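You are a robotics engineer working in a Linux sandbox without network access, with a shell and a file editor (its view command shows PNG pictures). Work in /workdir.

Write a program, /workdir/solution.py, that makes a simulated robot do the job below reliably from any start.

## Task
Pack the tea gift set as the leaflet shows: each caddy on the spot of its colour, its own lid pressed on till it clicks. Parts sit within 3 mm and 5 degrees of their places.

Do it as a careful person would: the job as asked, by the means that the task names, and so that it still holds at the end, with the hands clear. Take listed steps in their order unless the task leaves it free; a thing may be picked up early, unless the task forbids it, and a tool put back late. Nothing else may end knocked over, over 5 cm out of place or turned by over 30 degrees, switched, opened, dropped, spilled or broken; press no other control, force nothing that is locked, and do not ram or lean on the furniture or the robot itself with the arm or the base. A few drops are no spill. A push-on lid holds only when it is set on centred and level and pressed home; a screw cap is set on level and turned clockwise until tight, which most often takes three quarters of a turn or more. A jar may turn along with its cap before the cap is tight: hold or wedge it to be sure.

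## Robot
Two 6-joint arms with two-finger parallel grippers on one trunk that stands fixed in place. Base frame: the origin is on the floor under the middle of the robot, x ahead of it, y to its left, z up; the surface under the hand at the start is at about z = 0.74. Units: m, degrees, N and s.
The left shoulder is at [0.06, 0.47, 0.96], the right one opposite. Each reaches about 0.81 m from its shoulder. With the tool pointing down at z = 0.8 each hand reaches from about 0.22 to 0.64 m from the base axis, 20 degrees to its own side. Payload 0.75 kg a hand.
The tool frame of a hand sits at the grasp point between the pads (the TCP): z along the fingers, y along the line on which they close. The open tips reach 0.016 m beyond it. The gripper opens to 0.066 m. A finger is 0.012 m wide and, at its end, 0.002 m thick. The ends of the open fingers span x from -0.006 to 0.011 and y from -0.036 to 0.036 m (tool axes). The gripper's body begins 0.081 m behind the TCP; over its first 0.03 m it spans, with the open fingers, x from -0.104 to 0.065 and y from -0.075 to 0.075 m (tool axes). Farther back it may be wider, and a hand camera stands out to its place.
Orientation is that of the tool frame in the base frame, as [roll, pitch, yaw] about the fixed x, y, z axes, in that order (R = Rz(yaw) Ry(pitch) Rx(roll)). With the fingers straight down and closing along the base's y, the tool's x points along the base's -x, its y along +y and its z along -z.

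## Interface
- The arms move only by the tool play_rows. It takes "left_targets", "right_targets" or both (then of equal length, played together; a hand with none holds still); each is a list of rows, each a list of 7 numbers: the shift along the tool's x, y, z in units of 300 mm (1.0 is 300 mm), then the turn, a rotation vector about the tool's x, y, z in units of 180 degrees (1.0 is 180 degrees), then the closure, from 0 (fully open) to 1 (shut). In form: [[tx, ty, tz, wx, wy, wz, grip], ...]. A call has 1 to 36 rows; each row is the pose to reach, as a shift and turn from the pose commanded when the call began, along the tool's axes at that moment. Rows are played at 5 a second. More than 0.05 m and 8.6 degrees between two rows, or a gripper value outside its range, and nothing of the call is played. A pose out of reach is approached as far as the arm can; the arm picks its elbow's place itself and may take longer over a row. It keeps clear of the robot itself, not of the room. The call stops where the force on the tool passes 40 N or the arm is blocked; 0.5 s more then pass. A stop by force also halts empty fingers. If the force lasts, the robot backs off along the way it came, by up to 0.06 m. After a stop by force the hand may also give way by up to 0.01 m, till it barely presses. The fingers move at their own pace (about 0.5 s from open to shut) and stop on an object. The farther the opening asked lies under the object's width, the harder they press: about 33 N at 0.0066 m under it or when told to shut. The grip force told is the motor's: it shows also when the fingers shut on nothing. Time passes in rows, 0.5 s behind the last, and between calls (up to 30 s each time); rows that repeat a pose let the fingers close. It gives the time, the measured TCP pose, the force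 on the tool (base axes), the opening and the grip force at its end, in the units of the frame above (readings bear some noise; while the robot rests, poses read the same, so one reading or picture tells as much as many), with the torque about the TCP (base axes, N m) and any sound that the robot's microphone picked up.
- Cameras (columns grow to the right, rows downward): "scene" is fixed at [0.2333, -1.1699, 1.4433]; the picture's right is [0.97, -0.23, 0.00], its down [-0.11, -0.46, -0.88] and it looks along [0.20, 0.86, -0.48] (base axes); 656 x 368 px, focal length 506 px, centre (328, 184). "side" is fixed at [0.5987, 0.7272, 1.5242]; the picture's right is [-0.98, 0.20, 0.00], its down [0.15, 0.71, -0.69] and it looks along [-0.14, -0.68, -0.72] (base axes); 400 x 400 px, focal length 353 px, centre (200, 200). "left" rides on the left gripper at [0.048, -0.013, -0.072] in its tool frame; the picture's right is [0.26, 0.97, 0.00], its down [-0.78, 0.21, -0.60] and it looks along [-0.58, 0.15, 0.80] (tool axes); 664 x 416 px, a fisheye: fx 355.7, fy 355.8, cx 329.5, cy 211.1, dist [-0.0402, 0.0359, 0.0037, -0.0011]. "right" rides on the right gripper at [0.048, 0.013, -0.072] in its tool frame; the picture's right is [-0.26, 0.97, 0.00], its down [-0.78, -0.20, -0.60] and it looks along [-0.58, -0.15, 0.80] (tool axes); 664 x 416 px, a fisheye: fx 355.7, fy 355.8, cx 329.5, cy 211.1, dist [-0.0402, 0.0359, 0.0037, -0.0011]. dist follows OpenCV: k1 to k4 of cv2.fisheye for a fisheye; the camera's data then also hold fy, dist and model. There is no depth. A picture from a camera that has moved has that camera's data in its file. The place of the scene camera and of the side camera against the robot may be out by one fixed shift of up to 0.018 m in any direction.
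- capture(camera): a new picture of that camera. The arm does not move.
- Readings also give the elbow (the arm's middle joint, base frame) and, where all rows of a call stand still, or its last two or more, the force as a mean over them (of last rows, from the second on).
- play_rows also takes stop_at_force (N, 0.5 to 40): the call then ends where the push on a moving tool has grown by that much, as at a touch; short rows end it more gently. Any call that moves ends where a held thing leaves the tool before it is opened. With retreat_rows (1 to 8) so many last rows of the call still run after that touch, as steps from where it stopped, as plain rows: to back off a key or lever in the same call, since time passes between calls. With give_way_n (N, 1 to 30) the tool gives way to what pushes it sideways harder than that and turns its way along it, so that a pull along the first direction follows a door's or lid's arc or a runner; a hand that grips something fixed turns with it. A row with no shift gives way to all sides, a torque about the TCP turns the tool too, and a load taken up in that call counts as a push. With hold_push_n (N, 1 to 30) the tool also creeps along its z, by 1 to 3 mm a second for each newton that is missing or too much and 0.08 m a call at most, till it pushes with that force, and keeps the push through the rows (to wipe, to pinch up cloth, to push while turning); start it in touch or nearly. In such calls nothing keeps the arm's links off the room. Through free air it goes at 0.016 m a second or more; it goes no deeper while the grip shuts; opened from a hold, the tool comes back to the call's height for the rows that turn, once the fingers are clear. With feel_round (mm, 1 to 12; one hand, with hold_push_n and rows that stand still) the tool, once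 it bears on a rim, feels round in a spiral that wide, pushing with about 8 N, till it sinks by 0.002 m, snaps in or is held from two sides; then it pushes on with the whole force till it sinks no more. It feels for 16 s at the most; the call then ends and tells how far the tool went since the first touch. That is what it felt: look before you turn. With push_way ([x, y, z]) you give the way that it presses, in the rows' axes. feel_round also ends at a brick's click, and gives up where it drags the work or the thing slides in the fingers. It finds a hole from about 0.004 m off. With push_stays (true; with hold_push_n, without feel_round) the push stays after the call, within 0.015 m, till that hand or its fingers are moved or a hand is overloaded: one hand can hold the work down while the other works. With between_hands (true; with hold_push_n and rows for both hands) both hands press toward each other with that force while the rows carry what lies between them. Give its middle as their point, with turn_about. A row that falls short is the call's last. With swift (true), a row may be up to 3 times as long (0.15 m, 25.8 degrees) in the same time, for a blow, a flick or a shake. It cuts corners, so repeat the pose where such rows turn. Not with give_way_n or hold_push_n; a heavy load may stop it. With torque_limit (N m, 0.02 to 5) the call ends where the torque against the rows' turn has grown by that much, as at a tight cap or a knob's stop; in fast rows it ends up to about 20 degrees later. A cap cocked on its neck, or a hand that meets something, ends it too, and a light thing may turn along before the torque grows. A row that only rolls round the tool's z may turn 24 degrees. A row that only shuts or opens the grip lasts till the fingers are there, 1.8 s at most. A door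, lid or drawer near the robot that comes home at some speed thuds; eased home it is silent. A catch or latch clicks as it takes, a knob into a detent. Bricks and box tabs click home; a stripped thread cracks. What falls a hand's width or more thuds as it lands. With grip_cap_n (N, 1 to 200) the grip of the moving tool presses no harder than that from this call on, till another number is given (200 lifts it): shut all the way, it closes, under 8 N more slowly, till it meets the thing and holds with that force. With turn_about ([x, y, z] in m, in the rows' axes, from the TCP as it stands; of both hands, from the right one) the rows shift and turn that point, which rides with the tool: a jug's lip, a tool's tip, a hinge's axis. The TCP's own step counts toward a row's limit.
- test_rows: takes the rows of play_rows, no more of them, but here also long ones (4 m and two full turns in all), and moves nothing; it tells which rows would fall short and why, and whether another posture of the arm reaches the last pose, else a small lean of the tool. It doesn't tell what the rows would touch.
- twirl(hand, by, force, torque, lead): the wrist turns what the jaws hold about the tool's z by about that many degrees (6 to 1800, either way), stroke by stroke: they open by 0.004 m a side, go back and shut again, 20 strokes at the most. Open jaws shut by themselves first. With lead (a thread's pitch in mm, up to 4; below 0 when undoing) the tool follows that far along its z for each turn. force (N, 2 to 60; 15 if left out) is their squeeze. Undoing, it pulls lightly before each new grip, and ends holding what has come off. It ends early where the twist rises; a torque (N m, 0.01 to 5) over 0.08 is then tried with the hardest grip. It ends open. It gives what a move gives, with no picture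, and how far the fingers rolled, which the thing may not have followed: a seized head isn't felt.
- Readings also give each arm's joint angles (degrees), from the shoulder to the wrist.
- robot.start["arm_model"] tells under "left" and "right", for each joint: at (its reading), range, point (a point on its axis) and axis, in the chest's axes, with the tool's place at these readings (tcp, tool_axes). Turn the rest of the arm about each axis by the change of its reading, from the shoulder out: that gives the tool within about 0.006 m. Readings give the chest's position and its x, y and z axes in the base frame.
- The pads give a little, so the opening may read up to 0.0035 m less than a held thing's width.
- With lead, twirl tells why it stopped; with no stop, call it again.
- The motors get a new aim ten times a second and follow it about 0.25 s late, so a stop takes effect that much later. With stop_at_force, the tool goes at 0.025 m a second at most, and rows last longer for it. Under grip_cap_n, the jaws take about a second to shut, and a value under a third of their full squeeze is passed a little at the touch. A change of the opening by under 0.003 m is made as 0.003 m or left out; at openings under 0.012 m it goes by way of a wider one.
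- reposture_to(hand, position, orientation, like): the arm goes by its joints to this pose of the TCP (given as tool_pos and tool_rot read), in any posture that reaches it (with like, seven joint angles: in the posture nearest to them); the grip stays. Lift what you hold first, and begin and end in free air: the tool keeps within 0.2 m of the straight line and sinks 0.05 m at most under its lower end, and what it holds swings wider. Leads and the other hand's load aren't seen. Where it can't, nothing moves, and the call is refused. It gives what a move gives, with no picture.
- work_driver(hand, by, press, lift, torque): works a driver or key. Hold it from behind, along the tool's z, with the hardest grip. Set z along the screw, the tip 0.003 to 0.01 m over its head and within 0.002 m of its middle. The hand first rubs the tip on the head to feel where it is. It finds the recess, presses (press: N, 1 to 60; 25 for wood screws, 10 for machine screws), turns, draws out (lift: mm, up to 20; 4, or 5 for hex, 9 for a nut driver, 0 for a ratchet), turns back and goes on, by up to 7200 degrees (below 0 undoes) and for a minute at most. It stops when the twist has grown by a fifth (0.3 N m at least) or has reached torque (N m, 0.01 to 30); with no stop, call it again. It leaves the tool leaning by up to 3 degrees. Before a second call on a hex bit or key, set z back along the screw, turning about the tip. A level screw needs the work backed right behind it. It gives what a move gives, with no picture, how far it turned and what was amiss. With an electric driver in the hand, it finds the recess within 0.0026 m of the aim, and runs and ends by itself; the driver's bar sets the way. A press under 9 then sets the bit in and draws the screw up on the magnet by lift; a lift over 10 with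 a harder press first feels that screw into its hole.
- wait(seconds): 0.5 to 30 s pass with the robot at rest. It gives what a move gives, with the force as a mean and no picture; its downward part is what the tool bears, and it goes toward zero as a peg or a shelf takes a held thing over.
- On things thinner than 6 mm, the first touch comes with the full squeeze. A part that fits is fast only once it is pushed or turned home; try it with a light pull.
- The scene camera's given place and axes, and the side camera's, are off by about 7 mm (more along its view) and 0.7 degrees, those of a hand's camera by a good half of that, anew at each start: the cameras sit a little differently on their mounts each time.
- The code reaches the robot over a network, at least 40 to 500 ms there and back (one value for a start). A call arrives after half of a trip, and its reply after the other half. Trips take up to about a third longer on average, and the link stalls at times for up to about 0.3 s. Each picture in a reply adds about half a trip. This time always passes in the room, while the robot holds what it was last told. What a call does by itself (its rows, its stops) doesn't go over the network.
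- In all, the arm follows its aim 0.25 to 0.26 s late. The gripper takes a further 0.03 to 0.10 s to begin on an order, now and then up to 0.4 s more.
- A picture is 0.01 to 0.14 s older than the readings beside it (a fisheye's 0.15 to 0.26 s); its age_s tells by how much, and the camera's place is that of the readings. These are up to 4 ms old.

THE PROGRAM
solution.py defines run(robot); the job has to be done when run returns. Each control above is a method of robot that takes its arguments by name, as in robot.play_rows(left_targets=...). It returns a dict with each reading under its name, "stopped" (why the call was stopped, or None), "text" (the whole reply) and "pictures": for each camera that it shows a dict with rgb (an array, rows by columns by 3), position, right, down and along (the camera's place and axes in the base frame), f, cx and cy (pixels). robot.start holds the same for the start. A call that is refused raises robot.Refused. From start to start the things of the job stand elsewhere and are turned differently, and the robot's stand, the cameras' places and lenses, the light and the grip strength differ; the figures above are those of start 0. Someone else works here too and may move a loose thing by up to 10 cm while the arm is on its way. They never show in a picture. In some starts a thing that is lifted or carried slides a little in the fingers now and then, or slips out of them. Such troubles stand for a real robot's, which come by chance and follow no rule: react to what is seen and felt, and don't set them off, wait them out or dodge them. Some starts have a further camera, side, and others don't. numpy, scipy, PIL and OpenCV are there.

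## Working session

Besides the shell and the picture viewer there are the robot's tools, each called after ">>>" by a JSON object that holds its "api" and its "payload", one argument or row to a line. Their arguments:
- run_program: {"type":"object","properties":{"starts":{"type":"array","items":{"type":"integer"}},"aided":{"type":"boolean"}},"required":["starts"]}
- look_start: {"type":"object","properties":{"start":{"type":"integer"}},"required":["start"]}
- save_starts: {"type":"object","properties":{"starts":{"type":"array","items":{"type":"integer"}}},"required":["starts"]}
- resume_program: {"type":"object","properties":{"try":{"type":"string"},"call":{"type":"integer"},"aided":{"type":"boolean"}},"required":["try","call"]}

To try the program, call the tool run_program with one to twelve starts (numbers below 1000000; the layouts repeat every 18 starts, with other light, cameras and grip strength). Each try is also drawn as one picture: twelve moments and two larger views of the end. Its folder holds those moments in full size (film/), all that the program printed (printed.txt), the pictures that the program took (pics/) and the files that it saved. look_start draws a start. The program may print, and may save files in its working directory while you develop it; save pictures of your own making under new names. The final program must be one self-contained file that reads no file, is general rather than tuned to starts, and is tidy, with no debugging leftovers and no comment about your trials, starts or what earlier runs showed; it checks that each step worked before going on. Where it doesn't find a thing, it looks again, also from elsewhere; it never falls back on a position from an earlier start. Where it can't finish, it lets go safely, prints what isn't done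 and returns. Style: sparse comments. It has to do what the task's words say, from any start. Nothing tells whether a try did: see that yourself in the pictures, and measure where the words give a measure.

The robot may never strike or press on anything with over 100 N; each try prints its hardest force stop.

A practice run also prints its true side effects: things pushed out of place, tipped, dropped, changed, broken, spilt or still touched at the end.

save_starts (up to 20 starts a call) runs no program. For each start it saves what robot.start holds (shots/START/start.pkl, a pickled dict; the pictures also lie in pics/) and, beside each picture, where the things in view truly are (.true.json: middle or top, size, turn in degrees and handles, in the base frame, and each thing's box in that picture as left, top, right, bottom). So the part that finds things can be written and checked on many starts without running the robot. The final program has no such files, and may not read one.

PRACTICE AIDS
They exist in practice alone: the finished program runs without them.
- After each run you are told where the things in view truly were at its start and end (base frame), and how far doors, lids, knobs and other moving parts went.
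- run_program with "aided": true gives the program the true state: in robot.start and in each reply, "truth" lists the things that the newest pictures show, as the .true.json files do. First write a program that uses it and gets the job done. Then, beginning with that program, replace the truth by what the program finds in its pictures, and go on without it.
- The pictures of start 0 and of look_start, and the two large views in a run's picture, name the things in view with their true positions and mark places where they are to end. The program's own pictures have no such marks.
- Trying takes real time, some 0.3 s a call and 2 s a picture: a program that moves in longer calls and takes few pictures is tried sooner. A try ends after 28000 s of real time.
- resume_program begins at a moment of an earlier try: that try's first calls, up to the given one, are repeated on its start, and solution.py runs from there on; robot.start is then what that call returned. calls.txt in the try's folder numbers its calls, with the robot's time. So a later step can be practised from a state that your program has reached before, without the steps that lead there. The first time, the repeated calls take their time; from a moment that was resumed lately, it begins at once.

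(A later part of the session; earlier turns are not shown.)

```bash
cd /workdir; cat src/a_geom.py src/p0_palette.py src/b_shape.py
```

```text
"""Packs the tea gift set: dividers, caddies, lids, cups, cover."""
import copy
import itertools
import math

import cv2
import numpy as np
from scipy.spatial.transform import Rotation

MM = 0.001
DEG = math.pi / 180
TABLE_Z = 0.740
MAT_Z = 0.749
UP = np.array([0.0, 0.0, 1.0])


# ---------------------------------------------------------------- geometry

def rot(vector):
    return cv2.Rodrigues(np.array(vector, float))[0]


def rot_x(degrees):
    return rot([degrees * DEG, 0, 0])


def rot_y(degrees):
    return rot([0, degrees * DEG, 0])


def rot_z(degrees):
    return rot([0, 0, degrees * DEG])


def rotvec(R):
    return Rotation.from_matrix(R).as_rotvec()


def pose(position=(0, 0, 0), R=None):
    T = np.eye(4)
    T[:3, 3] = position
    if R is not None:
        T[:3, :3] = R
    return T


def inv(T):
    return pose(-T[:3, :3].T @ T[:3, 3], T[:3, :3].T)


def apply(T, points):
    return np.asarray(points, float) @ T[:3, :3].T + T[:3, 3]


def shifted(T, shift):
    return pose(T[:3, 3] + shift, T[:3, :3])


def nudged(T, step):
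    """T after a shift and a turn about its own origin, both in the parent's axes."""
    return pose(T[:3, 3] + step[:3], rot(step[3:]) @ T[:3, :3])


def gap(A, B):
    """The step that nudges B onto A."""
    return np.concatenate([A[:3, 3] - B[:3, 3], rotvec(A[:3, :3] @ B[:3, :3].T)])


def unit(v):
    v = np.asarray(v, float)
    return v / np.maximum(np.linalg.norm(v, axis=-1, keepdims=True), 1e-12)


def norm(v):
    return float(np.linalg.norm(v))


def angle(a, b):
    return math.acos(np.clip(unit(a) @ unit(b), -1, 1)) / DEG


def heading(v):
    return math.atan2(v[1], v[0]) / DEG


def swing(a, b):
    """The smallest rotation that takes direction a to direction b."""
    axis = np.cross(a, b)
    if norm(axis) < 1e-9:
        axis = np.cross(a, [0.6, 0.8, 0.1])
    return rot(unit(axis) * angle(a, b) * DEG)


def spread(x, y, z, roll, pitch, yaw):
    """A pose covariance from deviations in millimetres and degrees."""
    return np.diag(np.square([x * MM, y * MM, z * MM, roll * DEG, pitch * DEG, yaw * DEG]))


def turned(cov, R):
    both = np.kron(np.eye(2), R)
    return both @ cov @ both.T



# Usual colour of each surface, and how far its three tones may stray.
PALETTE = {
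    "any": (90, 90, 90, 9.0, 9.0, 9.0),
    "hidden": (30, 30, 30, 9.0, 9.0, 9.0),
    "finger": (28, 27, 25, 0.35, 0.08, 0.11),
    "mat": (101, 104, 102, 0.28, 0.06, 0.07),
    "table": (127, 95, 58, 0.30, 0.08, 0.16),
    "holder": (79, 65, 47, 0.38, 0.08, 0.10),
    "cream": (170, 158, 133, 0.32, 0.06, 0.08),
    "gold": (114, 86, 37, 0.35, 0.08, 0.17),
    "red": (77, 28, 27, 0.45, 0.23, 0.14),
    "green": (35, 72, 46, 0.30, 0.19, 0.11),
    "blue": (33, 56, 98, 0.30, 0.16, 0.21),
    "orange": (152, 78, 34, 0.28, 0.10, 0.23),
    "black": (29, 28, 29, 0.35, 0.07, 0.09),
    "label": (125, 118, 100, 0.30, 0.09, 0.11),
    "tin": (90, 86, 79, 0.38, 0.10, 0.16),
    "tea": (34, 39, 24, 0.35, 0.08, 0.14),
    "china": (124, 126, 122, 0.30, 0.05, 0.08),
    "rim": (166, 168, 169, 0.25, 0.05, 0.07),
    "bowl": (80, 83, 80, 0.32, 0.05, 0.07),
    "stripe": (64, 74, 96, 0.35, 0.11, 0.19),
}
COLOURS = ("green", "blue", "orange", "black")
MIXTURES = {"spot": COLOURS, **{colour + " side": (colour, "label") for colour in COLOURS}}

# ---------------------------------------------------------------- solid models

DIRECTIONS = np.array([[math.sqrt(1 - z * z) * math.cos(2.4 * k), math.sqrt(1 - z * z) * math.sin(2.4 * k), z]
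                       for k, z in enumerate(np.linspace(-0.99, 0.99, 100))])


class Shape:
    """A union of convex prisms and upright cone sections, given in millimetres."""

    def __init__(self):
        self.prisms, self.cones, self.lines, self.circles = [], [], [], []

    def prism(self, near, far, material, cap=None, edges=True):
        """A solid between two matching polygons; cap is the far face's material."""
        near, far = np.array(near, float) * MM, np.array(far, float) * MM
        inside = np.vstack([near, far]).mean(0)
        count = len(near)
        faces = [near, far] + [np.array([near[i - 1], near[i], far[i], far[i - 1]]) for i in range(count)]
        planes = []
        for k, face in enumerate(faces):
            normal = unit(np.cross(face, np.roll(face, -1, 0)).sum(0))
            normal *= np.sign(normal @ (face.mean(0) - inside))
            planes.append([*normal, normal @ face.mean(0), MATERIAL[cap if k == 1 and cap else material]])
        self.prisms.append((np.array(planes), np.vstack([near, far])))
        if edges:
            for i in range(count):
                self.lines += [(near[i - 1], near[i]), (far[i - 1], far[i]), (near[i], far[i])]
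        return self

    def box(self, xs, ys, zs, material, top=None, edges=True):
        outline = [(xs[0], ys[0]), (xs[1], ys[0]), (xs[1], ys[1]), (xs[0], ys[1])]
        return self.prism([(*p, zs[0]) for p in outline], [(*p, zs[1]) for p in outline], material, top, edges)

    def cone(self, zs, radii, material, top=None, bottom=None, at=(0, 0), rims=(0, 1)):
        self.cones.append([*np.multiply([*at, *zs, *radii], MM),
                           *(MATERIAL[m or material] for m in (material, top, bottom))])
        self.circles += [np.multiply([*at, zs[k], radii[k]], MM) for k in rims]
        return self

    def done(self, step):
        width = max([len(p) for p, _ in self.prisms], default=0)
        self.planes = np.array([np.resize(p, (width, 5)) for p, _ in self.prisms])
        self.cones = np.array(self.cones).reshape(-1, 9)
        self.step = step * MM
        points, tangents = [np.zeros((0, 3))], [np.zeros((0, 3))]
        for a, b in self.lines:
            count = int(norm(b - a) / self.step + 0.3)
            points.append(a + np.outer((np.arange(count) + 0.5) / max(count, 1), b - a))
            tangents.append(np.tile(unit(b - a), (count, 1)))
        for x, y, z, radius in self.circles:
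            turn = np.linspace(0, 2 * np.pi, 48, endpoint=False)
            points.append(np.column_stack([x + radius * np.cos(turn), y + radius * np.sin(turn), z + 0 * turn]))
            tangents.append(np.column_stack([-np.sin(turn), np.cos(turn), 0 * turn]))
        self.points, self.tangents = np.vstack(points), np.vstack(tangents)
        corners = [c for _, c in self.prisms]
        for x, y, z0, z1, r0, r1, *_ in self.cones:
            corners.append([[x - max(r0, r1), y - max(r0, r1), z0], [x + max(r0, r1), y + max(r0, r1), z1]])
        corners = np.vstack(corners)
        self.low, self.high = corners.min(0), corners.max(0)
        self.middle, self.radius = (self.low + self.high) / 2, norm(self.high - self.low) / 2
        self.looks = {}
        return self

    def distance(self, points):
        """A lower bound of each point's distance from the solid."""
        nearest = np.full(len(points), np.inf)
        if len(self.planes):
            nearest = (self.planes[..., :3] @ points.T - self.planes[..., 3:4]).max(1).min(0)
        if len(self.cones):
            x, y, z0, z1, r0, r1 = self.cones.T[:6, :, None]
            px, py, pz = points.T
            radial = np.hypot(px - x, py - y) - r0 - (r1 - r0) * np.clip((pz - z0) / (z1 - z0), 0, 1)
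            nearest = np.minimum(nearest, np.maximum(radial, np.maximum(z0 - pz, pz - z1)).min(0))
        return nearest

    def skin(self, step):
        """Points along all of the solid's edges."""
        turn = np.linspace(0, 2 * np.pi, 20, endpoint=False)
        points = [np.column_stack([x + r * np.cos(turn), y + r * np.sin(turn), z + 0 * turn])
                  for x, y, z0, z1, r0, r1, *_ in self.cones for z, r in ((z0, r0), (z1, r1))]
        for _, corners in self.prisms:
            near, far = np.split(corners, 2)
            for a, b in zip([*near, *far, *near], [*np.roll(near, 1, 0), *np.roll(far, 1, 0), *far]):
                points.append(np.linspace(a, b, math.ceil(norm(b - a) / step) + 1))
        points = np.vstack(points)
        return points[np.unique(np.round(points / min(step / 2, 2 * MM)), axis=0, return_index=True)[1]]

    def look(self, k):
        """Surface points seen from direction k and their materials, small areas favoured."""
        if k not in self.looks:
            grid = np.stack(np.meshgrid(*[np.linspace(-1, 1, 70)] * 2, [0]), -1).reshape(-1, 3)
            eye = self.middle + 0.35 * DIRECTIONS[k]
            rays = unit(self.middle + self.radius * grid @ swing(UP, DIRECTIONS[k]).T - eye)
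            depth, material = self.cast(eye, rays)
            hit = np.flatnonzero(np.isfinite(depth) & (material > MATERIAL["hidden"]))
            hit = hit[np.argsort(material[hit], kind="stable")]
            share = np.cumsum(np.bincount(material[hit])[material[hit]] ** -0.5)
            hit = hit[np.searchsorted(share, (np.arange(48) + 0.5) / 48 * share[-1])]
            self.looks[k] = eye + depth[hit, None] * rays[hit], material[hit]
        return self.looks[k]

    def outline(self, eye):
        """Edge samples with tangents, including the cones' silhouettes as seen from eye."""
        points, tangents = [self.points], [self.tangents]
        for x, y, z0, z1, r0, r1, *_ in self.cones:
            count = int((z1 - z0) / self.step + 0.5)
            reach = math.hypot(eye[0] - x, eye[1] - y)
            radius = r0 + (r1 - r0) * (eye[2] - z0) / (z1 - z0)
            if count == 0 or reach <= abs(radius):
                continue
            for sign in (-1, 1):
                turn = math.atan2(eye[1] - y, eye[0] - x) + sign * math.acos(radius / reach)
                a, b = (np.array([x + r * math.cos(turn), y + r * math.sin(turn), z]) for r, z in ((r0, z0), (r1, z1)))
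                points.append(a + np.outer((np.arange(count) + 0.5) / count, b - a))
                tangents.append(np.tile(unit(b - a), (count, 1)))
        return np.vstack(points), np.vstack(tangents)

    def cast(self, eye, rays):
        """Distance to the first hit along each ray, and the material there."""
        depth, material = np.full(len(rays), np.inf), np.zeros(len(rays), int)
        rays = np.where(np.abs(rays) < 1e-9, 1e-9, rays)
        a, b = (self.low - eye) / rays, (self.high - eye) / rays
        near = np.flatnonzero(np.maximum(np.minimum(a, b).max(1), 0) <= np.maximum(a, b).min(1))
        if len(near) == 0:
            return depth, material
        rays, hits, kinds = rays[near], [], []
        with np.errstate(divide="ignore", invalid="ignore"):
            if len(self.planes):
                slope = np.einsum("mkj,nj->kmn", self.planes[..., :3], rays, optimize=True)
                reach = (self.planes[..., 3] - self.planes[..., :3] @ eye).T[..., None] / slope
                enter = np.where(slope < 0, reach, -np.inf)
                first, leave = enter.max(0), np.where(slope > 0, reach, np.inf).min(0)
                hits.append(np.where((first <= leave) & (first > 0), first, np.inf))
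                kinds.append(np.take_along_axis(self.planes[..., 4], enter.argmax(0), 1))
            if len(self.cones):
                x, y, z0, z1, r0, r1, side, top, bottom = self.cones.T[..., None]
                ex, ey, slope = eye[0] - x, eye[1] - y, (r1 - r0) / (z1 - z0)
                radius = r0 + slope * (eye[2] - z0)
                dx, dy, dz = rays.T
                qa = dx * dx + dy * dy - (slope * dz) ** 2
                qb = ex * dx + ey * dy - radius * slope * dz
                t = (-qb - np.sqrt(qb * qb - qa * (ex * ex + ey * ey - radius * radius))) / qa
                z = eye[2] + t * dz
                hits.append(np.where((t > 0) & (z >= z0) & (z <= z1), t, np.inf))
                kinds.append(side + 0 * dz)
                for level, radius, kind in ((z1, r1, top), (z0, r0, bottom)):
                    t = (level - eye[2]) / dz
                    hits.append(np.where((t > 0) & (np.hypot(ex + t * dx, ey + t * dy) <= radius), t, np.inf))
                    kinds.append(kind + 0 * dz)
        hits, kinds = np.vstack(hits), np.vstack(kinds)
        first, each = hits.argmin(0), np.arange(len(near))
        depth[near], material[near] = hits[first, each], kinds[first, each]
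        return depth, material
```

```bash
cd /workdir; cat src/c_vision.py src/d_models.py
```

```text
# ---------------------------------------------------------------- pictures and model fitting

def tones(rgb):
    """Log brightness and two log colour ratios."""
    v = np.log(np.maximum(rgb, 0) + 10.0)
    return np.stack([v.mean(-1), v[..., 0] - v[..., 1], v[..., 2] - (v[..., 0] + v[..., 1]) / 2], -1)


MATERIAL = {name: k for k, name in enumerate([*PALETTE, *MIXTURES])}
SHADES = np.array([np.resize([MATERIAL[n] for n in MIXTURES.get(name, [name])], 4) for name in MATERIAL])
USUAL = np.array([p[:3] for p in PALETTE.values()], float)
TONE = tones(USUAL)
TONE_WIDTH = np.array([p[3:] for p in PALETTE.values()], float)


def misfit(tone, material, shaded=False):
    off = (tone[..., None, :] - TONE[SHADES[material]]) / TONE_WIDTH[SHADES[material]]
    if shaded:
        off[..., 0] = np.maximum(off[..., 0], -1.5)
    return np.square(off).sum(-1).min(-1)


class Frame:
    """A pose within a parent frame, perhaps with a solid shape."""

    def __init__(self, T, parent=None, shape=None):
        self.T, self.parent, self.shape = T, parent, shape

    @property
    def world(self):
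        return self.T if self.parent is None else self.parent.world @ self.T

    def within(self, other):
        return self is other or (self.parent is not None and self.parent.within(other))


class View:
    """One fisheye picture, the frame of the camera that took it, and the fingers in front of it."""

    def __init__(self, picture, frame, fingers, gain):
        self.frame, self.fingers = frame, fingers
        self.focal = np.array([picture["f"], picture.get("fy", picture["f"])])
        self.centre = np.array([picture["cx"], picture["cy"]]) - 0.5
        self.dist = np.asarray(picture.get("dist", np.zeros(4)), float)
        self.raw = np.asarray(picture["rgb"])
        self.size = np.array(self.raw.shape[1::-1])
        self.balance(gain)

    def balance(self, gain):
        self.gain = np.array(gain, float)
        light = cv2.GaussianBlur(np.square(self.raw, dtype=np.float32), (0, 0), 0.6)
        self.rgb = np.sqrt(light) * self.gain.astype(np.float32)

    def moved(self, hand):
        """The same camera and fingers with the hand at another pose."""
        view, hand = copy.copy(self), Frame(hand)
        view.frame = Frame(self.frame.T, hand)
        view.fingers = [Frame(finger.T, hand, finger.shape) for finger in self.fingers]
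        return view

    def grid(self, step):
        return np.stack(np.meshgrid(*(np.arange(step / 2 - 0.5, n, step) for n in self.size)), -1)

    def weigh(self):
        """Rates each pixel for each material against the bare ground."""
        tone = tones(cv2.resize(self.rgb, self.size // 2, interpolation=cv2.INTER_AREA)).astype(np.float32)
        off = [np.square((tone - np.float32(usual)) / np.float32(width)).sum(-1) for usual, width in zip(TONE, TONE_WIDTH)]
        likeness = np.exp(np.array(off) / -12)[SHADES].max(1)
        ground = np.maximum(likeness[[MATERIAL["mat"], MATERIAL["table"]]].max(0), 0.2)
        self.evidence = np.array([cv2.dilate(layer, np.ones((2, 2))) for layer in likeness - ground])
        self.clear = np.ones(ground.shape, bool)
        self.mask([])

    def mask(self, known):
        """Leaves what the fingers and known bodies cover out of searches."""
        grid = self.grid(6)
        covered = np.isfinite(self.cast(self.rays(grid.reshape(-1, 2)), known)[0]).reshape(grid.shape[:2])
        self.clear &= cv2.resize(covered.astype(np.float32), self.size // 2) < 0.3

    def shows(self, body):
        centre = apply(body.world, body.shape.middle)
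        off = math.asin(min(1.0, body.shape.radius / norm(centre - self.eye))) / DEG
        return off > 60 or angle(centre - self.eye, self.frame.world[:3, 2]) < 62 + off

    def _bent(self, theta):
        return theta * np.polyval([*self.dist[::-1], 1], theta * theta)

    def project(self, points):
        T = self.frame.world
        local = (points - T[:3, 3]) @ T[:3, :3]
        off = np.maximum(np.hypot(local[..., 0], local[..., 1]), 1e-9)
        theta = np.minimum(np.arctan2(off, local[..., 2]), 1.4)
        return local[..., :2] * (self._bent(theta) / off)[..., None] * self.focal + self.centre

    def rays(self, pixels):
        flat = (pixels - self.centre) / self.focal
        bent = np.maximum(np.hypot(flat[..., 0], flat[..., 1]), 1e-9)
        table = np.linspace(0, 1.4, 400)
        theta = np.interp(bent, self._bent(table), table)
        local = np.concatenate([flat * (np.sin(theta) / bent)[..., None], np.cos(theta)[..., None]], -1)
        return local @ self.frame.world[:3, :3].T

    @property
    def eye(self):
        return self.frame.world[:3, 3]

    def inside(self, pixels, margin=2):
        return np.all((pixels >= margin) & (pixels <= self.size - 1 - margin), -1)

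    def sample(self, pixels, image=None):
        image = self.rgb if image is None else image
        flat = pixels.reshape(-1, 2).astype(np.float32)
        padded = np.vstack([flat, np.zeros((512 - len(flat) % 512, 2), np.float32)]).reshape(-1, 512, 2)
        values = cv2.remap(image, padded, None, cv2.INTER_LINEAR, borderMode=cv2.BORDER_REPLICATE)
        return values.reshape(-1, *image.shape[2:])[:len(flat)].reshape(pixels.shape[:-1] + image.shape[2:])

    def cast(self, rays, scene):
        """Depth, material and index of the body that each ray meets first."""
        depth = np.full(len(rays), np.inf)
        material, owner = np.zeros(len(rays), int), np.full(len(rays), -1)
        for k, body in enumerate([*scene, *self.fingers]):
            T = body.world
            d, m = body.shape.cast((self.eye - T[:3, 3]) @ T[:3, :3], rays @ T[:3, :3])
            nearer = d < depth
            depth[nearer], material[nearer], owner[nearer] = d[nearer], m[nearer], k
        return depth, material, owner


class Edges:
    """The colour edges of one body that a view should show, and where they were found."""

    def __init__(self, view, body, scene, reach):
        self.view, self.body, self.reach = view, body, reach
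        T = body.world
        points, tangents = body.shape.outline(apply(inv(T), view.eye))
        world = apply(T, points)
        pixels = view.project(world)
        keep = np.flatnonzero(view.inside(pixels, 5))
        distance = np.linalg.norm(world[keep] - view.eye, axis=1)
        keep = keep[view.cast(unit(world[keep] - view.eye), scene)[0] > distance - 1.5 * MM]
        along = view.project(world[keep] + MM * tangents[keep] @ T[:3, :3].T) - pixels[keep]
        normals = unit(along)[:, ::-1] * [1, -1]
        probes = pixels[keep, None] + np.array([-2.6, -0.7, 0.7, 2.6])[:, None] * normals[:, None]
        sides, owners = (a.reshape(-1, 4) for a in view.cast(view.rays(probes.reshape(-1, 2)), scene)[1:])
        own = owners == [*scene, *view.fingers].index(body)
        clean = (sides[:, 0] == sides[:, 1]) & (sides[:, 2] == sides[:, 3]) & (sides[:, 1] != sides[:, 2])
        clean &= ((sides != MATERIAL["hidden"]) & (own | (sides != MATERIAL["finger"]))).all(1)
        clean &= own.any(1) & (np.linalg.norm(along, axis=1) > 0.15)
        cells = np.column_stack([np.round(pixels[keep] / 4), sides[:, 1:3].min(1), sides[:, 1:3].max(1)])[clean]
        chosen = np.flatnonzero(clean)[np.unique(cells, axis=0, return_index=True)[1]]
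        self.points, self.pixels = points[keep][chosen], pixels[keep][chosen]
        self.normals, self.sides, self.own = normals[chosen], sides[chosen, 1:3], own[chosen, 1:3]
        self.expected = len(chosen)
        self._search(int(reach))

    def _search(self, reach):
        steps = np.arange(-reach - 3, reach + 4, dtype=float)
        line = self.pixels[:, None] + steps[:, None] * self.normals[:, None]
        across = self.normals[:, None, ::-1] * [1.3, -1.3]
        rgb = sum(self.view.sample(line + k * across) for k in (-1, 0, 1)) / 3
        tone = tones(rgb)
        before, after = (tone[:, :-6] + tone[:, 1:-5]) / 2, (tone[:, 6:] + tone[:, 5:-1]) / 2
        first, second = self.sides[:, :1], self.sides[:, 1:]
        fits, crossed = (misfit(before, first), misfit(after, second)), (misfit(before, second), misfit(after, first))
        # What lies behind a body may be in deep shade, so long as it differs from the body.
        cost = sum(np.where(self.own[:, k, None] | (crossed[k] < fits[1 - k] + 6), fits[k],
                            misfit(side, self.sides[:, k, None], True)) for k, side in enumerate((before, after)))
        swapped = sum(crossed)
        slope = np.linalg.norm(np.square(rgb[:, 2:]) - np.square(rgb[:, :-2]), axis=2)
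        low, mid, high = slope[:, 1:-3], slope[:, 2:-2], slope[:, 3:-1]
        contrast = np.linalg.norm((after - before) * [1, 1.5, 1.5], axis=2)
        good = (mid >= low) & (mid > high) & (mid > 350) & (contrast > 0.1) & (cost < 22) & (cost < swapped + 1)
        good &= self.view.inside(line[:, 3:-3], 3)
        score = cost - 8 * np.minimum(contrast, 0.6) + 4 * np.square(steps[3:-3] / reach)
        best = np.where(good, score, np.inf).argmin(1) if len(good) else np.zeros(0, int)
        each = np.arange(len(best))
        low, mid, high = low[each, best], mid[each, best], high[each, best]
        self.offsets = steps[3:-3][best] + 0.5 * (high - low) / np.maximum(2 * mid - low - high, 1e-6)
        self.found = good[each, best]

    def residuals(self):
        """Pixel residuals, their gradients by the world points, and those points."""
        world = apply(self.body.world, self.points[self.found])
        moved = self.view.project(world + np.vstack([np.zeros(3), 1e-5 * np.eye(3)])[:, None])
        along = ((moved - self.pixels[self.found]) * self.normals[self.found]).sum(2)
        return along[0] - self.offsets[self.found], (along[1:] - along[0]).T / 1e-5, world

    def matched(self, within=1.5):
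        return int((np.abs(self.residuals()[0]) < within).sum())


def fit(views, scene, reaches, free, cov):
    """Moves the free frames, within their joint covariance, till the bodies' edges match the views.

    reaches tells for each body how many pixels off its edges may be at first.
    Returns the edges and the frames' new covariance.
    """
    start, prior = [frame.T for frame in free], np.linalg.inv(cov)
    passes = 2 + max(0, math.ceil(math.log(max(reaches.values(), default=3) / 5, 1.8)))
    edges, info = [], prior
    for level in range(passes):
        edges = [Edges(view, body, scene, max(3, reach / 1.8 ** level))
                 for view in views for body, reach in reaches.items()]
        for share in np.geomspace(1 / 2, 1 / 6, 4):
            info = prior.copy()
            pull = prior @ np.concatenate([gap(T, frame.T) for T, frame in zip(start, free)])
            for edge in (e for e in edges if e.found.any()):
                residual, gradient, world = edge.residuals()
                J = np.zeros((len(residual), len(pull)))
                for k, frame in enumerate(free):
                    sign = edge.body.within(frame) - edge.view.frame.within(frame)
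                    if sign:
                        R = np.eye(3) if frame.parent is None else frame.parent.world[:3, :3]
                        lever = np.cross(world - frame.world[:3, 3], gradient)
                        J[:, 6 * k:6 * k + 6] = sign * np.hstack([gradient @ R, lever @ R])
                width = max(0.6, share * edge.reach)
                weight = 1 / np.square(1 + np.square(residual / (2 * width))) / (0.5 + len(residual) / 60)
                info += (J.T * weight) @ J
                pull -= J.T @ (weight * residual)
            for frame, step in zip(free, np.linalg.solve(info, pull).reshape(-1, 6)):
                frame.T = nudged(frame.T, step)
    return edges, np.linalg.inv(info)


def agreement(views, shape, poses, skip=1):
    """How well the views' colours bear out the shape at each pose, from -1 to 1."""
    R, total, count = poses[:, :3, :3], np.zeros(len(poses)), np.zeros(len(poses))
    middles = R @ shape.middle + poses[:, :3, 3]
    for view in views:
        distance = np.linalg.norm(view.eye - middles, axis=1)
        seen = np.flatnonzero(view.inside(view.project(middles), -20) & (distance < 0.55))
        nearest = (np.einsum("nij,ni->nj", R[seen], view.eye - middles[seen]) @ DIRECTIONS.T).argmax(1)
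        for k in np.unique(nearest):
            group, (points, material) = seen[nearest == k], shape.look(k)
            pixels = view.project(points[::skip] @ R[group].transpose(0, 2, 1) + poses[group, None, :3, 3])
            x, y = np.moveaxis(np.clip(pixels / 2 + 0.25, 0, view.size // 2 - 1).astype(int), -1, 0)
            weight = (view.inside(pixels) & view.clear[y, x]) * skip * np.minimum(0.33 / distance[group, None], 1) ** 2
            total[group] += (view.evidence[material[::skip], y, x] * weight).sum(1)
            count[group] += weight.sum(1)
    return total / (count + 16)

# ---------------------------------------------------------------- the parts of the set

PITCH = 66
FLOOR = 8
ROW = 33


class Kind:
    """What a thing is: its family and colour, its shape in its own frame and its weight in newtons."""

    def __init__(self, family, shape, weight=0.0, colour=""):
        self.family, self.shape, self.weight, self.colour = family, shape, weight, colour
        self.name = f"{colour} {family}".strip()
        self.round = family in ("caddy", "lid", "cup")
        self.height = shape.high[2]


def finger_shape(sign):
    shape = Shape().prism([(-1.2, 0, 16.75), (8.8, 0, 16.75), (8.8, sign * 1.65, 16.75), (-1.2, sign * 1.65, 16.75)],
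                          [(-15.8, sign * 4, -25), (17.3, sign * 4, -25), (17.3, sign * 19.5, -25),
                           (-15.8, sign * 19.5, -25)], "finger")
    near = [(-16.8, 3.5, -24), (17.8, 3.5, -24), (17.8, 20, -24), (-16.8, 20, -24)]
    far = [(-24, 3.5, -75), (31, 3.5, -75), (31, 25, -75), (-24, 25, -75)]
    shape.prism(np.multiply(near, [1, sign, 1]), np.multiply(far, [1, sign, 1]), "hidden", edges=False)
    knuckle = [(20, -39), (26, -44), (30.5, -51), (31.5, -57), (28, -64), (20, -64)]
    return shape.prism([(x, sign * 3.5, z) for x, z in knuckle], [(x, sign * 25, z) for x, z in knuckle],
                       "hidden", edges=False).done(2)


def palm_shape():
    shape = Shape().box((-30, 30), (-75, 75), (-115, -78), "hidden").box((-32, 32), (-32, 32), (-230, -115), "hidden")
    camera = [(56, -66), (68, -82), (52, -94), (40, -78)]
    shape.prism([(x, -26, z) for x, z in camera], [(x, 26, z) for x, z in camera], "hidden")
    return shape.box((-104, -45), (-26, 26), (-160, -105), "hidden").done(12)


def tray_shape(colours):
    shape = Shape().box((-75.8, 75.8), (-141.9, 141.9), (0, 7.9), "red")
    shape.box((-66.2, 66.2), (-132.2, 132.2), (7.9, FLOOR), "cream")
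    profile = [(66.2, 132.2, 7.9), (70.2, 136.3, 7.9), (70.2, 136.3, 36.6), (67.6, 133.7, 39.6), (66.2, 132.2, 39.6)]
    for s in (-1, 1):
        shape.prism([(s * x, -y, z) for x, y, z in profile], [(s * x, y, z) for x, y, z in profile], "gold")
        shape.prism([(-x, s * y, z) for x, y, z in profile], [(x, s * y, z) for x, y, z in profile], "gold")
        shape.box((-5.5, 5.5), (s * 127.7, s * 132.2), (FLOOR, 39.6), "hidden", edges=False)
        for y in (-PITCH, 0, PITCH):
            shape.box((s * 61.7, s * 66.2), (y - 5.5, y + 5.5), (FLOOR, 39.6), "hidden", edges=False)
    for k, colour in enumerate(colours):
        shape.cone((FLOOR, FLOOR + 0.05), (22.5, 22.5), colour, at=(ROW, (1.5 - k) * PITCH), rims=(1,))
    return shape.done(6)


def divider_shape(length, notches, from_top):
    def plate(outline):
        shape.prism([(x, -1.5, z) for x, z in outline], [(x, 1.5, z) for x, z in outline], "red")

    shape, cuts = Shape(), [-length / 2, *(n + d for n in notches for d in (-2, 2)), length / 2]
    for a, b in zip(cuts[::2], cuts[1::2]):
        sides = []
        for x, inward in ((a, 1), (b, -1)):
            if x in (cuts[0], cuts[-1]):
                side = [(2.2, 0), (0, 3), (0, 31.7)]
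            else:
                side = [(0, 0), (0, 26), (1.8, 31.7)] if from_top else [(1.8, 0), (0, 5.7), (0, 31.7)]
            sides += [(x + inward * back, z) for back, z in side[::inward]]
        plate(sides)
    for n in notches:
        low, high = (0, 15) if from_top else (16.5, 31.7)
        plate([(n - 2, low), (n + 2, low), (n + 2, high), (n - 2, high)])
    return shape.done(2)


def holder_shape(length):
    xs = (-length / 2, length / 2)
    return Shape().box(xs, (2.7, 10), (0, 12), "holder").box(xs, (-10, -2.7), (0, 12), "holder").done(5)


def caddy_shape(colour, closed):
    shape = Shape().cone((0, 7), (23.8, 23.8), colour, rims=(0,)).cone((7, 38), (23.8, 23.8), colour + " side", rims=())
    if closed:
        return shape.cone((38, 60.5), (23.8, 23.8), colour, rims=(1,)).cone((60.5, 61.4), (23.8, 23.2), colour).done(3)
    shape.cone((38, 47.5), (23.8, 23.8), colour, rims=(1,)).cone((47.5, 55), (22, 22), "tin", rims=(0,))
    shape.cone((55, 57.2), (22, 21), "tin", rims=(1,))
    return shape.cone((57.2, 57.25), (20, 20), "tea", rims=(1,)).done(3)


def lid_shape(colour):
    return Shape().cone((0, 13), (23.8, 23.8), colour).cone((13, 13.9), (23.8, 23.2), colour, rims=(1,)).done(3)


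def cup_shape():
    shape = Shape().cone((0, 3), (15.9, 16.5), "china").cone((3, 13.1), (16.5, 23.1), "china", rims=(1,))
    shape.cone((13.1, 37.4), (23.1, 24.4), "china", rims=(1,)).cone((37.4, 40.5), (24.4, 24.6), "stripe", rims=(1,))
    shape.cone((40.5, 46.8), (24.6, 25), "china", top="rim", rims=(1,))
    return shape.cone((46.8, 46.85), (22, 22), "bowl", rims=(1,)).done(3)


def cover_shape():
    shape = Shape().box((-140.1, 140.1), (-74.1, 74.1), (0, 69), "red")
    for s in (-1, 1):
        shape.box((-127.3, 127.3), (s * 12, s * 61.2), (69, 69.05), "any")
    turn = (np.arange(8) + 0.5) * np.pi / 4
    u, v = 6.2 * np.cos(turn), 6.2 * np.sin(turn)
    rings = [np.column_stack([x + u * math.cos(tilt * DEG), v, z + u * math.sin(tilt * DEG)])
             for x, z, tilt in ((44.3, 69, 0), (44.3, 85.5, 0), (40, 96, 45), (29.5, 100.3, 90))]
    rings += [ring * [-1, 1, 1] for ring in rings[::-1]]
    for near, far in zip(rings, rings[1:]):
        shape.prism(near, far, "gold")
    return shape.done(6)


FINGERS = {sign: finger_shape(sign) for sign in (-1, 1)}
PALM = palm_shape()
FOREARM = Shape().cone((-50, 340), (50, 50), "hidden").done(12)
TABLE = Kind("table", Shape().box((-205, 500), (-580, 1200), (-39, -9), "table", edges=False).done(12))
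LEAFLET = Kind("leaflet", Shape().prism([(205, -330, -9), (480, -330, -9), (480, -330, 450), (350, -330, 450)],
                                        [(205, 170, -9), (480, 170, -9), (480, 170, 450), (350, 170, 450)],
                                        "any", edges=False).done(12))
PLATFORM = Kind("platform", Shape().box((-200, 175), (-700, 700), (500, 840), "any", edges=False).done(12))
UNSEEN = Kind("unseen", Shape().box((250, 900), (-800, 800), (700, 860), "any", edges=False).done(12))
MAT = Kind("mat", Shape().box((-180, 180), (-450, 450), (-9, 0), "table", "mat").done(12))
TRAY = Kind("tray", tray_shape(["spot"] * 4))
LONG = Kind("long divider", divider_shape(263, (-PITCH, 0, PITCH), True), 0.2)
SHORT = Kind("short divider", divider_shape(130.6, (0,), False), 0.1)
HOLDERS = {LONG: Kind("holder", holder_shape(160)), SHORT: Kind("holder", holder_shape(80))}
CADDIES = {colour: Kind("caddy", caddy_shape(colour, False), 0.6, colour) for colour in COLOURS}
CLOSED = {colour: Kind("caddy", caddy_shape(colour, True), 0.7, colour) for colour in COLOURS}
LIDS = {colour: Kind("lid", lid_shape(colour), 0.1, colour) for colour in COLOURS}
CUP = Kind("cup", cup_shape(), 0.5)
COVER = Kind("cover", cover_shape(), 1.5)
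```

```bash
cd /workdir; cat src/e_arm.py src/f_world.py
```

```text
# ---------------------------------------------------------------- arms

LINKS = np.array([(0, 0, 0), (0.06, 0, 0.3), (0, 0, 0.3), (0, 0, 0), (0, 0, 0), (0, 0, 0.1997)])
AXES = (2, 1, 1, 2, 1, 2)
LIMITS = np.array([(-120, 120), (-60, 66), (20, 160), (-150, 150), (10, 120), (-166, 166)]) * DEG
SPAN = 0.598
STIFFNESS = np.array([45.0, 265.0, 300.0, 15.0, 100.0, 15.0])
OPEN = 0.066
PAD = np.array([4.3, 0, 12]) * MM


def chain(q):
    """Joint axes, points on them and the tool's pose, seen from the shoulder."""
    R, p, axes, points = np.eye(3), np.zeros(3), [], []
    for value, axis, link in zip(q, AXES, LINKS):
        axes.append(R[:, axis])
        points.append(p)
        R = R @ rot(value * np.eye(3)[axis])
        p = p + R @ link
    return np.array(axes), np.array(points), pose(p, R)


def jacobian(q, offset=(0, 0, 0)):
    axes, points, T = chain(q)
    return np.vstack([np.cross(axes, T[:3, 3] + offset - points).T, axes.T])


def solve(T):
    """Elbow-up joint angles for a tool pose seen from the shoulder, and the wrist's distance."""
    wrist = T[:3, 3] - LINKS[5, 2] * T[:3, 2]
    upper, fore, crank = norm(LINKS[1]), LINKS[2, 2], math.atan2(LINKS[1, 0], LINKS[1, 2])
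    span, yaw = norm(wrist), math.atan2(wrist[1], wrist[0])
    bend = math.acos(max(-1.0, min(1.0, (span ** 2 - upper ** 2 - fore ** 2) / (2 * upper * fore))))
    pitch = math.atan2(norm(wrist[:2]), wrist[2]) - math.atan2(fore * math.sin(bend), upper + fore * math.cos(bend))
    M = (rot([0, 0, yaw]) @ rot([0, pitch + bend, 0])).T @ T[:3, :3]
    return np.array([yaw, pitch - crank, bend + crank, math.atan2(M[1, 2], M[0, 2]),
                     math.acos(max(-1.0, min(1.0, M[2, 2]))), math.atan2(M[2, 1], -M[2, 0])]), span


def tool(azimuth, lean, roll=0.0):
    """Fingers pointing down, then leaned toward the azimuth; the camera is on the lower side."""
    return rot_z(azimuth) @ rot_y(-lean) @ np.diag([-1.0, 1.0, -1.0]) @ rot_z(roll)


def closure(opening):
    return float(np.clip((OPEN - opening) / OPEN, 0, 1))


def eased(count):
    u = np.arange(1, count + 1) / count
    return u - 0.6 * np.sin(2 * np.pi * u) / (2 * np.pi)


class Arm:
    """One arm: its calibration, its hand, and motion that makes up for joint friction and sag."""

    def __init__(self, robot, side):
        self.robot, self.side = robot, side
        self.sign = sign = 1 if side == "left" else -1
        self.shoulder = np.array([0.06, 0.47 * sign, 0.96])
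        right, along = unit([0.256 * sign, 0.9667, 0.0004]), unit([-0.5766, 0.1528 * sign, 0.8026])
        down = unit(np.cross(along, right))
        self.mount = pose([0.0482, -0.0128 * sign, -0.0716], np.column_stack([np.cross(down, along), down, along]))
        self.camera = self.mount.copy()
        self.offsets, self.base, self.flange = np.zeros(6), pose(self.shoulder), pose()
        self.lag = np.array([[0.15, 2.2, 0.95, 0.2, 0.35, 0.2], [-0.15, 0.3, 0.1, -0.2, -0.2, -0.2]]) * DEG
        self.held, self.grip, self.gain, self.sounds = None, 0.0, np.ones(3), ""
        self.low, self.span, self.bias = False, OPEN, np.zeros(3)
        self.read(robot.start)
        self.command, self.synced = chain(self.q - self.trail(self.q))[2], False

    def read(self, reply):
        R = Rotation.from_euler("xyz", reply[self.side + "_tool_rot"], degrees=True).as_matrix()
        self.width, self.force = reply[self.side + "_width"], np.array(reply[self.side + "_ft_force"])
        self.reply = reply
        self.place(pose(reply[self.side + "_tool_pos"] + self.bias, R))

    def refine(self, reading):
        """Takes the finer reading that comes with a picture."""
        self.bias += 0.15 * np.clip(reading[:3, 3] - self.shoulder - chain(self.q)[2][:3, 3], -MM, MM)
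        self.place(reading)

    def place(self, reading):
        self.q = solve(shifted(reading, -self.shoulder))[0]
        self.hand = Frame(self.true(self.q))
        if self.held:
            self.held.parent = self.hand

    def fingers(self):
        return [Frame(pose([0, sign * self.width / 2, 0]), self.hand, FINGERS[sign]) for sign in (-1, 1)]

    def body(self):
        elbow, wrist = apply(self.base, chain(self.q)[1][2:4])
        return [*self.fingers(), Frame(pose(), self.hand, PALM), Frame(pose(elbow, swing(UP, wrist - elbow)), None, FOREARM)]

    def holds(self):
        """Whether the fingers still stand on what they gripped."""
        return self.width > self.span - min(0.6 * self.span, 6 * MM) and self.reply[self.side + "_finger_force"] > 3

    def clicked(self):
        return "snap" in self.sounds or "click" in self.sounds

    def true(self, q):
        return self.base @ chain(q + self.offsets)[2] @ self.flange

    def joints(self, T, margin=0.0):
        """Readings at which the hand truly is at T, or None where it can't be."""
        q, span = solve(inv(self.base) @ T @ inv(self.flange))
        q = q - self.offsets
        if span > SPAN - margin or np.any(q < LIMITS[:, 0]) or np.any(q > LIMITS[:, 1]):
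            return None
        return q

    def sensitivity(self, q):
        """How the true hand pose changes with the joint offsets, the base and the flange."""
        T, H = self.true(q), np.zeros((6, 18))
        H[:, :6] = np.kron(np.eye(2), self.base[:3, :3]) @ jacobian(q + self.offsets)
        H[:, 6:12] = np.eye(6)
        H[:3, 9:12] = np.cross(np.eye(3), T[:3, 3] - self.base[:3, 3]).T
        H[:, 12:] = np.kron(np.eye(2), T[:3, :3])
        return H

    def correct(self, step):
        self.offsets = self.offsets + step[:6]
        self.base, self.flange = nudged(self.base, step[6:12]), nudged(self.flange, step[12:])

    def sync(self):
        """Makes the commanded pose known again."""
        T = chain(self.q - self.trail(self.q))[2]
        reply = self.robot.reposture_to(
            hand=self.side, position=(T[:3, 3] + self.shoulder).tolist(),
            orientation=Rotation.from_matrix(T[:3, :3]).as_euler("xyz", degrees=True).tolist())
        self.command, self.synced = T, True
        self.read(reply)

    def play(self, aims):
        """Commands a sequence of joint angles; tells whether all of it was played."""
        poses, last = [], solve(self.command)[0]
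        for aim in aims:
            step = gap(chain(aim)[2], chain(last)[2])
            count = math.ceil(max(norm(step[:3]) / 0.04, norm(step[3:]) / (7 * DEG), 0.5))
            poses += [chain(last + (aim - last) * (k + 1) / count)[2] for k in range(count)]
            last = aim
        for first in range(0, len(poses), 36):
            batch = poses[first:first + 36]
            steps = [inv(self.command) @ T for T in batch]
            rows = [[*map(float, S[:3, 3] / 0.3), *map(float, rotvec(S[:3, :3]) / np.pi), self.grip] for S in steps]
            self.read(self.robot.play_rows(**{self.side + "_targets": rows}))
            self.command = batch[-1]
            self.sounds += str(self.reply.get("heard", ""))
            if self.reply["stopped"]:
                self.command, self.synced = chain(self.q - self.trail(self.q))[2], False
                return False
        return True

    def yielding(self, q, force, point):
        """How far the joints give when the tool presses with a force at a point of its frame."""
        return jacobian(q, chain(q)[2][:3, :3] @ point)[:3].T @ force / STIFFNESS

    def trail(self, q, way=np.zeros(6)):
        """How far the joints stay off their command after moving the given way."""
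        lag = self.lag.mean(0) + way * (self.lag[1] - self.lag[0]) / 2
        lag[1] *= max(0.5, norm(chain(q)[1][3, :2]) / 0.52)
        if self.held:
            lag += self.yielding(q, -self.held.kind.weight * UP, self.held.T[:3, 3])
        return lag

    def follow(self, path, free=True, hold=2):
        """Leads the joints along a path, each commanded ahead by its friction; in free air that is relearnt."""
        at, way, aims = self.q.copy(), np.zeros(6), []
        for q in path:
            moves = np.abs(q - at) > 0.05 * DEG
            way, at = np.where(moves, np.sign(q - at), way), np.where(moves, q, at)
            aims.append(q - self.trail(q, way))
        done = self.play(aims + aims[-1:] * hold)
        if done and free:
            miss = np.clip(self.q - path[-1], -0.5 * DEG, 0.5 * DEG) * np.abs(way)
            self.lag += miss * (0.35 + 0.15 * np.outer([-1, 1], way))
        return done

    def line(self, T, step):
        """Joint angles along the straight way to T, or None where it leaves the reach."""
        start = self.true(self.q)
        way = gap(T, start)
        count = math.ceil(max(norm(way[:3]) / step, norm(way[3:]) / (5 * DEG), 0.5))
        path = [self.joints(nudged(start, way * u), -0.004) for u in eased(count)]
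        return None if any(q is None for q in path) else path

    def move(self, T, step=0.02, **options):
        path = self.line(T, step)
        return path is not None and self.follow(path, **options)

    def marks(self):
        """The points of the hand's frame that have to be exact: the fingertips, or the foot of what they hold."""
        if not self.held:
            return PAD[None]
        ends = [0] if self.held.kind.round else [-1, 1]
        return apply(self.held.T, np.outer(ends, [self.held.shape.high[0], 0, 0]))

    def miss(self, T):
        """How far the marks are from where they would be at T: across and up."""
        off = apply(self.hand.T, self.marks()) - apply(T, self.marks())
        return np.linalg.norm(off[:, :2], axis=1).max(), off[:, 2].mean()

    def trim(self, T, **options):
        """Takes out a small sideways miss with the wrist alone, which is finer than the heavy joints."""
        def errors(q):
            hand = self.true(q)
            return np.append((apply(hand, self.marks()) - apply(T, self.marks()))[:, :2], 0.04 * gap(hand, T)[3:])

        steps = 1e-3 * np.eye(6)[3:]
        J = np.column_stack([errors(self.q + step) - errors(self.q) for step in steps])
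        return self.follow([self.q - np.linalg.lstsq(J, errors(self.q), rcond=None)[0] @ steps], **options)

    def settle(self, T, across, up, **options):
        """Goes straight to T and corrects what is left over, till the marks are within so much across and up."""
        for _ in range(7):
            miss, turn = self.miss(T), norm(gap(self.hand.T, T)[3:]) / DEG
            close = abs(miss[1]) < up and turn < 1.5
            if close and miss[0] < across:
                break
            if not (self.trim(T, **options) if close and miss[0] < 3.5 * MM else self.move(T, 0.012, **options)):
                return False
        return True

    def press(self, T, force, point):
        """Goes straight to T and bears down there with a force, at a point of the tool's frame."""
        path = self.line(T, 0.005)
        if path is None:
            return False
        give, rows = self.yielding(path[-1], -force * UP, point), math.ceil(force / 3)
        return self.follow(path + [path[-1] + give * (k + 1) / rows for k in range(rows)], free=False, hold=3)

    def rest(self):
        """Takes the load off the tool where it stands."""
        return self.follow([self.q], free=False)

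    def jaws(self, opening):
        self.grip = closure(opening)
        return self.play([solve(self.command)[0]] * 3)

# ---------------------------------------------------------------- what is known about the room

ARM_PRIOR = np.diag(np.square([*np.multiply([0.7, 0.5, 0.5, 2.5, 2.5, 2.5], DEG), 9 * MM, 4 * MM, 3 * MM,
                               *[0.25 * DEG] * 3, *[1.0 * MM] * 3, *[0.5 * DEG] * 3]))
ARM_DRIFT = np.diag(np.square([*np.multiply([0.02, 0.02, 0.03, 0.06, 0.06, 0.06], DEG), *[0.12 * MM] * 3, *[0] * 9]))


class Thing(Frame):
    def __init__(self, kind, T, parent=None):
        super().__init__(T, parent, kind.shape)
        self.kind, self.origin, self.packed, self.lost = kind, T, False, False
        self.expected = self.matched = 0

    @property
    def centre(self):
        return apply(self.world, self.shape.middle)

    @property
    def share(self):
        """How much of its outline the last picture bore out."""
        return self.matched / (self.expected + 5)

    def correct(self, step):
        self.T = nudged(self.T, step)


def camera_pose(picture):
    u, _, v = np.linalg.svd(np.column_stack([picture["right"], picture["down"], picture["along"]]))
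    return pose(picture["position"], u @ v)


class World:
    """The things and the arms' calibrations, under one covariance that every picture narrows."""

    def __init__(self, robot):
        self.robot, self.things, self.slots, self.cov = robot, [], {}, np.zeros((0, 0))
        self.tray = self.mat = None
        self.surroundings = [Thing(PLATFORM, pose())]
        self.arms = [Arm(robot, "left"), Arm(robot, "right")]
        for arm in self.arms:
            self.reset(arm, ARM_PRIOR)

    def reset(self, owner, cov):
        if owner not in self.slots:
            self.slots[owner] = slice(len(self.cov), len(self.cov) + len(cov))
            self.cov = np.pad(self.cov, (0, len(cov)))
        slot = self.slots[owner]
        self.cov[slot], self.cov[:, slot] = 0, 0
        self.cov[slot, slot] = cov

    def loosen(self, owner, cov):
        self.cov[self.slots[owner], self.slots[owner]] += cov

    def add(self, kind, T, cov, beside=None):
        """A new thing; one placed beside another shares that one's doubt."""
        thing = Thing(kind, T)
        self.things.append(thing)
        self.reset(thing, 0 * cov)
        if beside:
            self.cov[self.slots[thing]] = self.cov[self.slots[beside]]
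            self.cov[:, self.slots[thing]] = self.cov[:, self.slots[beside]]
        self.loosen(thing, cov)
        return thing

    def all(self, family):
        return [thing for thing in self.things if thing.kind.family == family]

    def standing(self, *but):
        """Everything that is known to be somewhere and isn't in a hand."""
        held = [arm.held for arm in self.arms]
        return [thing for thing in self.surroundings + self.things if not (thing.lost or thing in held or thing in but)]

    def scene(self, view):
        bodies = [thing for thing in self.surroundings + self.things if not thing.lost] + self.other(view.arm).body()
        return [body for body in bodies if view.shows(body)]

    def other(self, arm):
        return self.arms[1 - self.arms.index(arm)]

    def view(self, arm, picture=None):
        """A picture from the hand, with the hand where its calibration puts it."""
        picture = picture or self.robot.capture(camera=arm.side)["pictures"][arm.side]
        arm.refine(camera_pose(picture) @ inv(arm.mount))
        view = View(picture, Frame(arm.camera, arm.hand), arm.fingers(), arm.gain)
        view.arm, view.q = arm, arm.q
        self.balance(view)
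        return view

    def balance(self, view):
        """Scales the picture's colours till the large surfaces show their usual ones."""
        pixels = view.grid(14).reshape(-1, 2)
        seen = view.sample(pixels)
        if self.mat:
            material = view.cast(view.rays(pixels), self.scene(view))[1]
            plain = np.isin(material, [MATERIAL[name] for name in ("mat", "cream", "table")])
            plain &= misfit(tones(seen), material) < 25
        else:
            material, tone = np.full(len(seen), MATERIAL["mat"]), tones(seen)
            plain = (np.abs(tone[:, 1:]).max(1) < 0.2) & (seen.mean(1) > 55) & (view.rays(pixels)[:, 2] < -0.6)
        if plain.sum() > 25:
            view.balance(view.gain * np.median(USUAL[material[plain]] / np.maximum(seen[plain], 1), 0))
            view.arm.gain = view.gain

    def fit_camera(self, view):
        """Places the camera on the hand by the outline of the fingers."""
        fit([view], [], {finger: 40 for finger in view.fingers}, [view.frame], spread(3, 3, 3, 0.35, 0.35, 0.35))
        view.arm.camera = view.frame.T

    def absorb(self, H, before, after, change):
        """Spreads what was learnt about the quantities H over everything that is tied to them."""
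        gain = self.cov @ H.T @ np.linalg.inv(before)
        cov = self.cov - gain @ (before - after) @ gain.T
        self.cov = (cov + cov.T) / 2
        for owner, slot in self.slots.items():
            owner.correct(gain[slot] @ change)

    def anchor(self, view, thing, seen):
        """Takes in that the view shows the thing roughly at a given place."""
        hand, H = view.frame.parent, np.zeros((3, len(self.cov)))
        carry = np.hstack([np.eye(3), np.cross(np.eye(3), seen - hand.T[:3, 3]).T])
        H[:, self.slots[view.arm]] = -carry @ view.arm.sensitivity(view.q)
        H[:, self.slots[thing]] = np.eye(3, 6)
        self.absorb(H, H @ self.cov @ H.T + np.eye(3) * (10 * MM) ** 2, 0, seen - thing.T[:3, 3])
        hand.T = view.arm.true(view.q)

    def level(self, thing, z):
        """Takes in that the thing stands flat at a height."""
        H = np.zeros((3, len(self.cov)))
        H[:, self.slots[thing]] = np.eye(6)[2:5]
        change = np.array([z - thing.T[2, 3], *rotvec(swing(thing.T[:3, 2], UP))[:2]])
        self.absorb(H, H @ self.cov @ H.T + spread(0, 0, 0.2, 0.2, 0.2, 0)[2:5, 2:5], 0, change)

    def learn(self, view):
        """Fits the hand and everything known to the view; things that don't match it are left out."""
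        arm, hand = view.arm, view.frame.parent
        hand.T = arm.true(view.q)
        scene = self.scene(view)
        self.loosen(arm, ARM_DRIFT)
        for thing in self.things:
            thing.expected = thing.matched = 0
        # A divider is edge-on to the camera of the hand that holds it.
        things = [thing for thing in scene if thing in self.slots and not (thing is arm.held and thing.kind in HOLDERS)]
        while things:
            free = [hand, *things]
            start = [frame.T for frame in free]
            H = np.zeros((6 * len(free), len(self.cov)))
            H[:6, self.slots[arm]] = arm.sensitivity(view.q)
            for k, thing in enumerate(things, 1):
                H[6 * k:6 * k + 6, self.slots[thing]] = np.eye(6)
            before = H @ self.cov @ H.T
            before[:6, :6] += spread(0.15, 0.15, 0.15, 0.03, 0.03, 0.03) + 0.002 * np.diag(np.diag(before)[:6])
            reaches = {thing: self.doubt(view, thing, before, k) for k, thing in enumerate(things, 1)}
            view.edges, after = fit([view], scene, reaches, free, before)
            for edge in view.edges:
                edge.body.expected, edge.body.matched = edge.expected, edge.matched()
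            change = np.concatenate([gap(frame.T, T) for frame, T in zip(free, start)])
            for frame, T in zip(free, start):
                frame.T = T
            good = [thing for thing in things if thing.matched >= 0.3 * thing.expected or not thing.matched]
            if len(good) == len(things):
                self.absorb(H, before, after, change)
                break
            things = good
        hand.T = arm.true(view.q)
        return view

    @staticmethod
    def doubt(view, thing, cov, k):
        """How many pixels off the thing's edges may be."""
        centre, G = thing.centre, np.zeros((6, len(cov)))
        G[:, 6 * k:6 * k + 6] = np.eye(6)
        if thing is not view.arm.held:
            G[:, :6] = -np.eye(6)
            G[:3, 3:6] = -np.cross(np.eye(3), centre - view.frame.parent.T[:3, 3]).T
        variance, size = np.diag(G @ cov @ G.T), min(thing.shape.radius, 0.15)
        error = math.sqrt(variance[:3].sum() + variance[3:].sum() * size ** 2 / 2)
        return float(np.clip(2 * error * view.focal[0] / max(norm(centre - view.eye) - size / 2, 0.09), 4, 40))

    def look(self, arm):
        return self.learn(self.view(arm))
```

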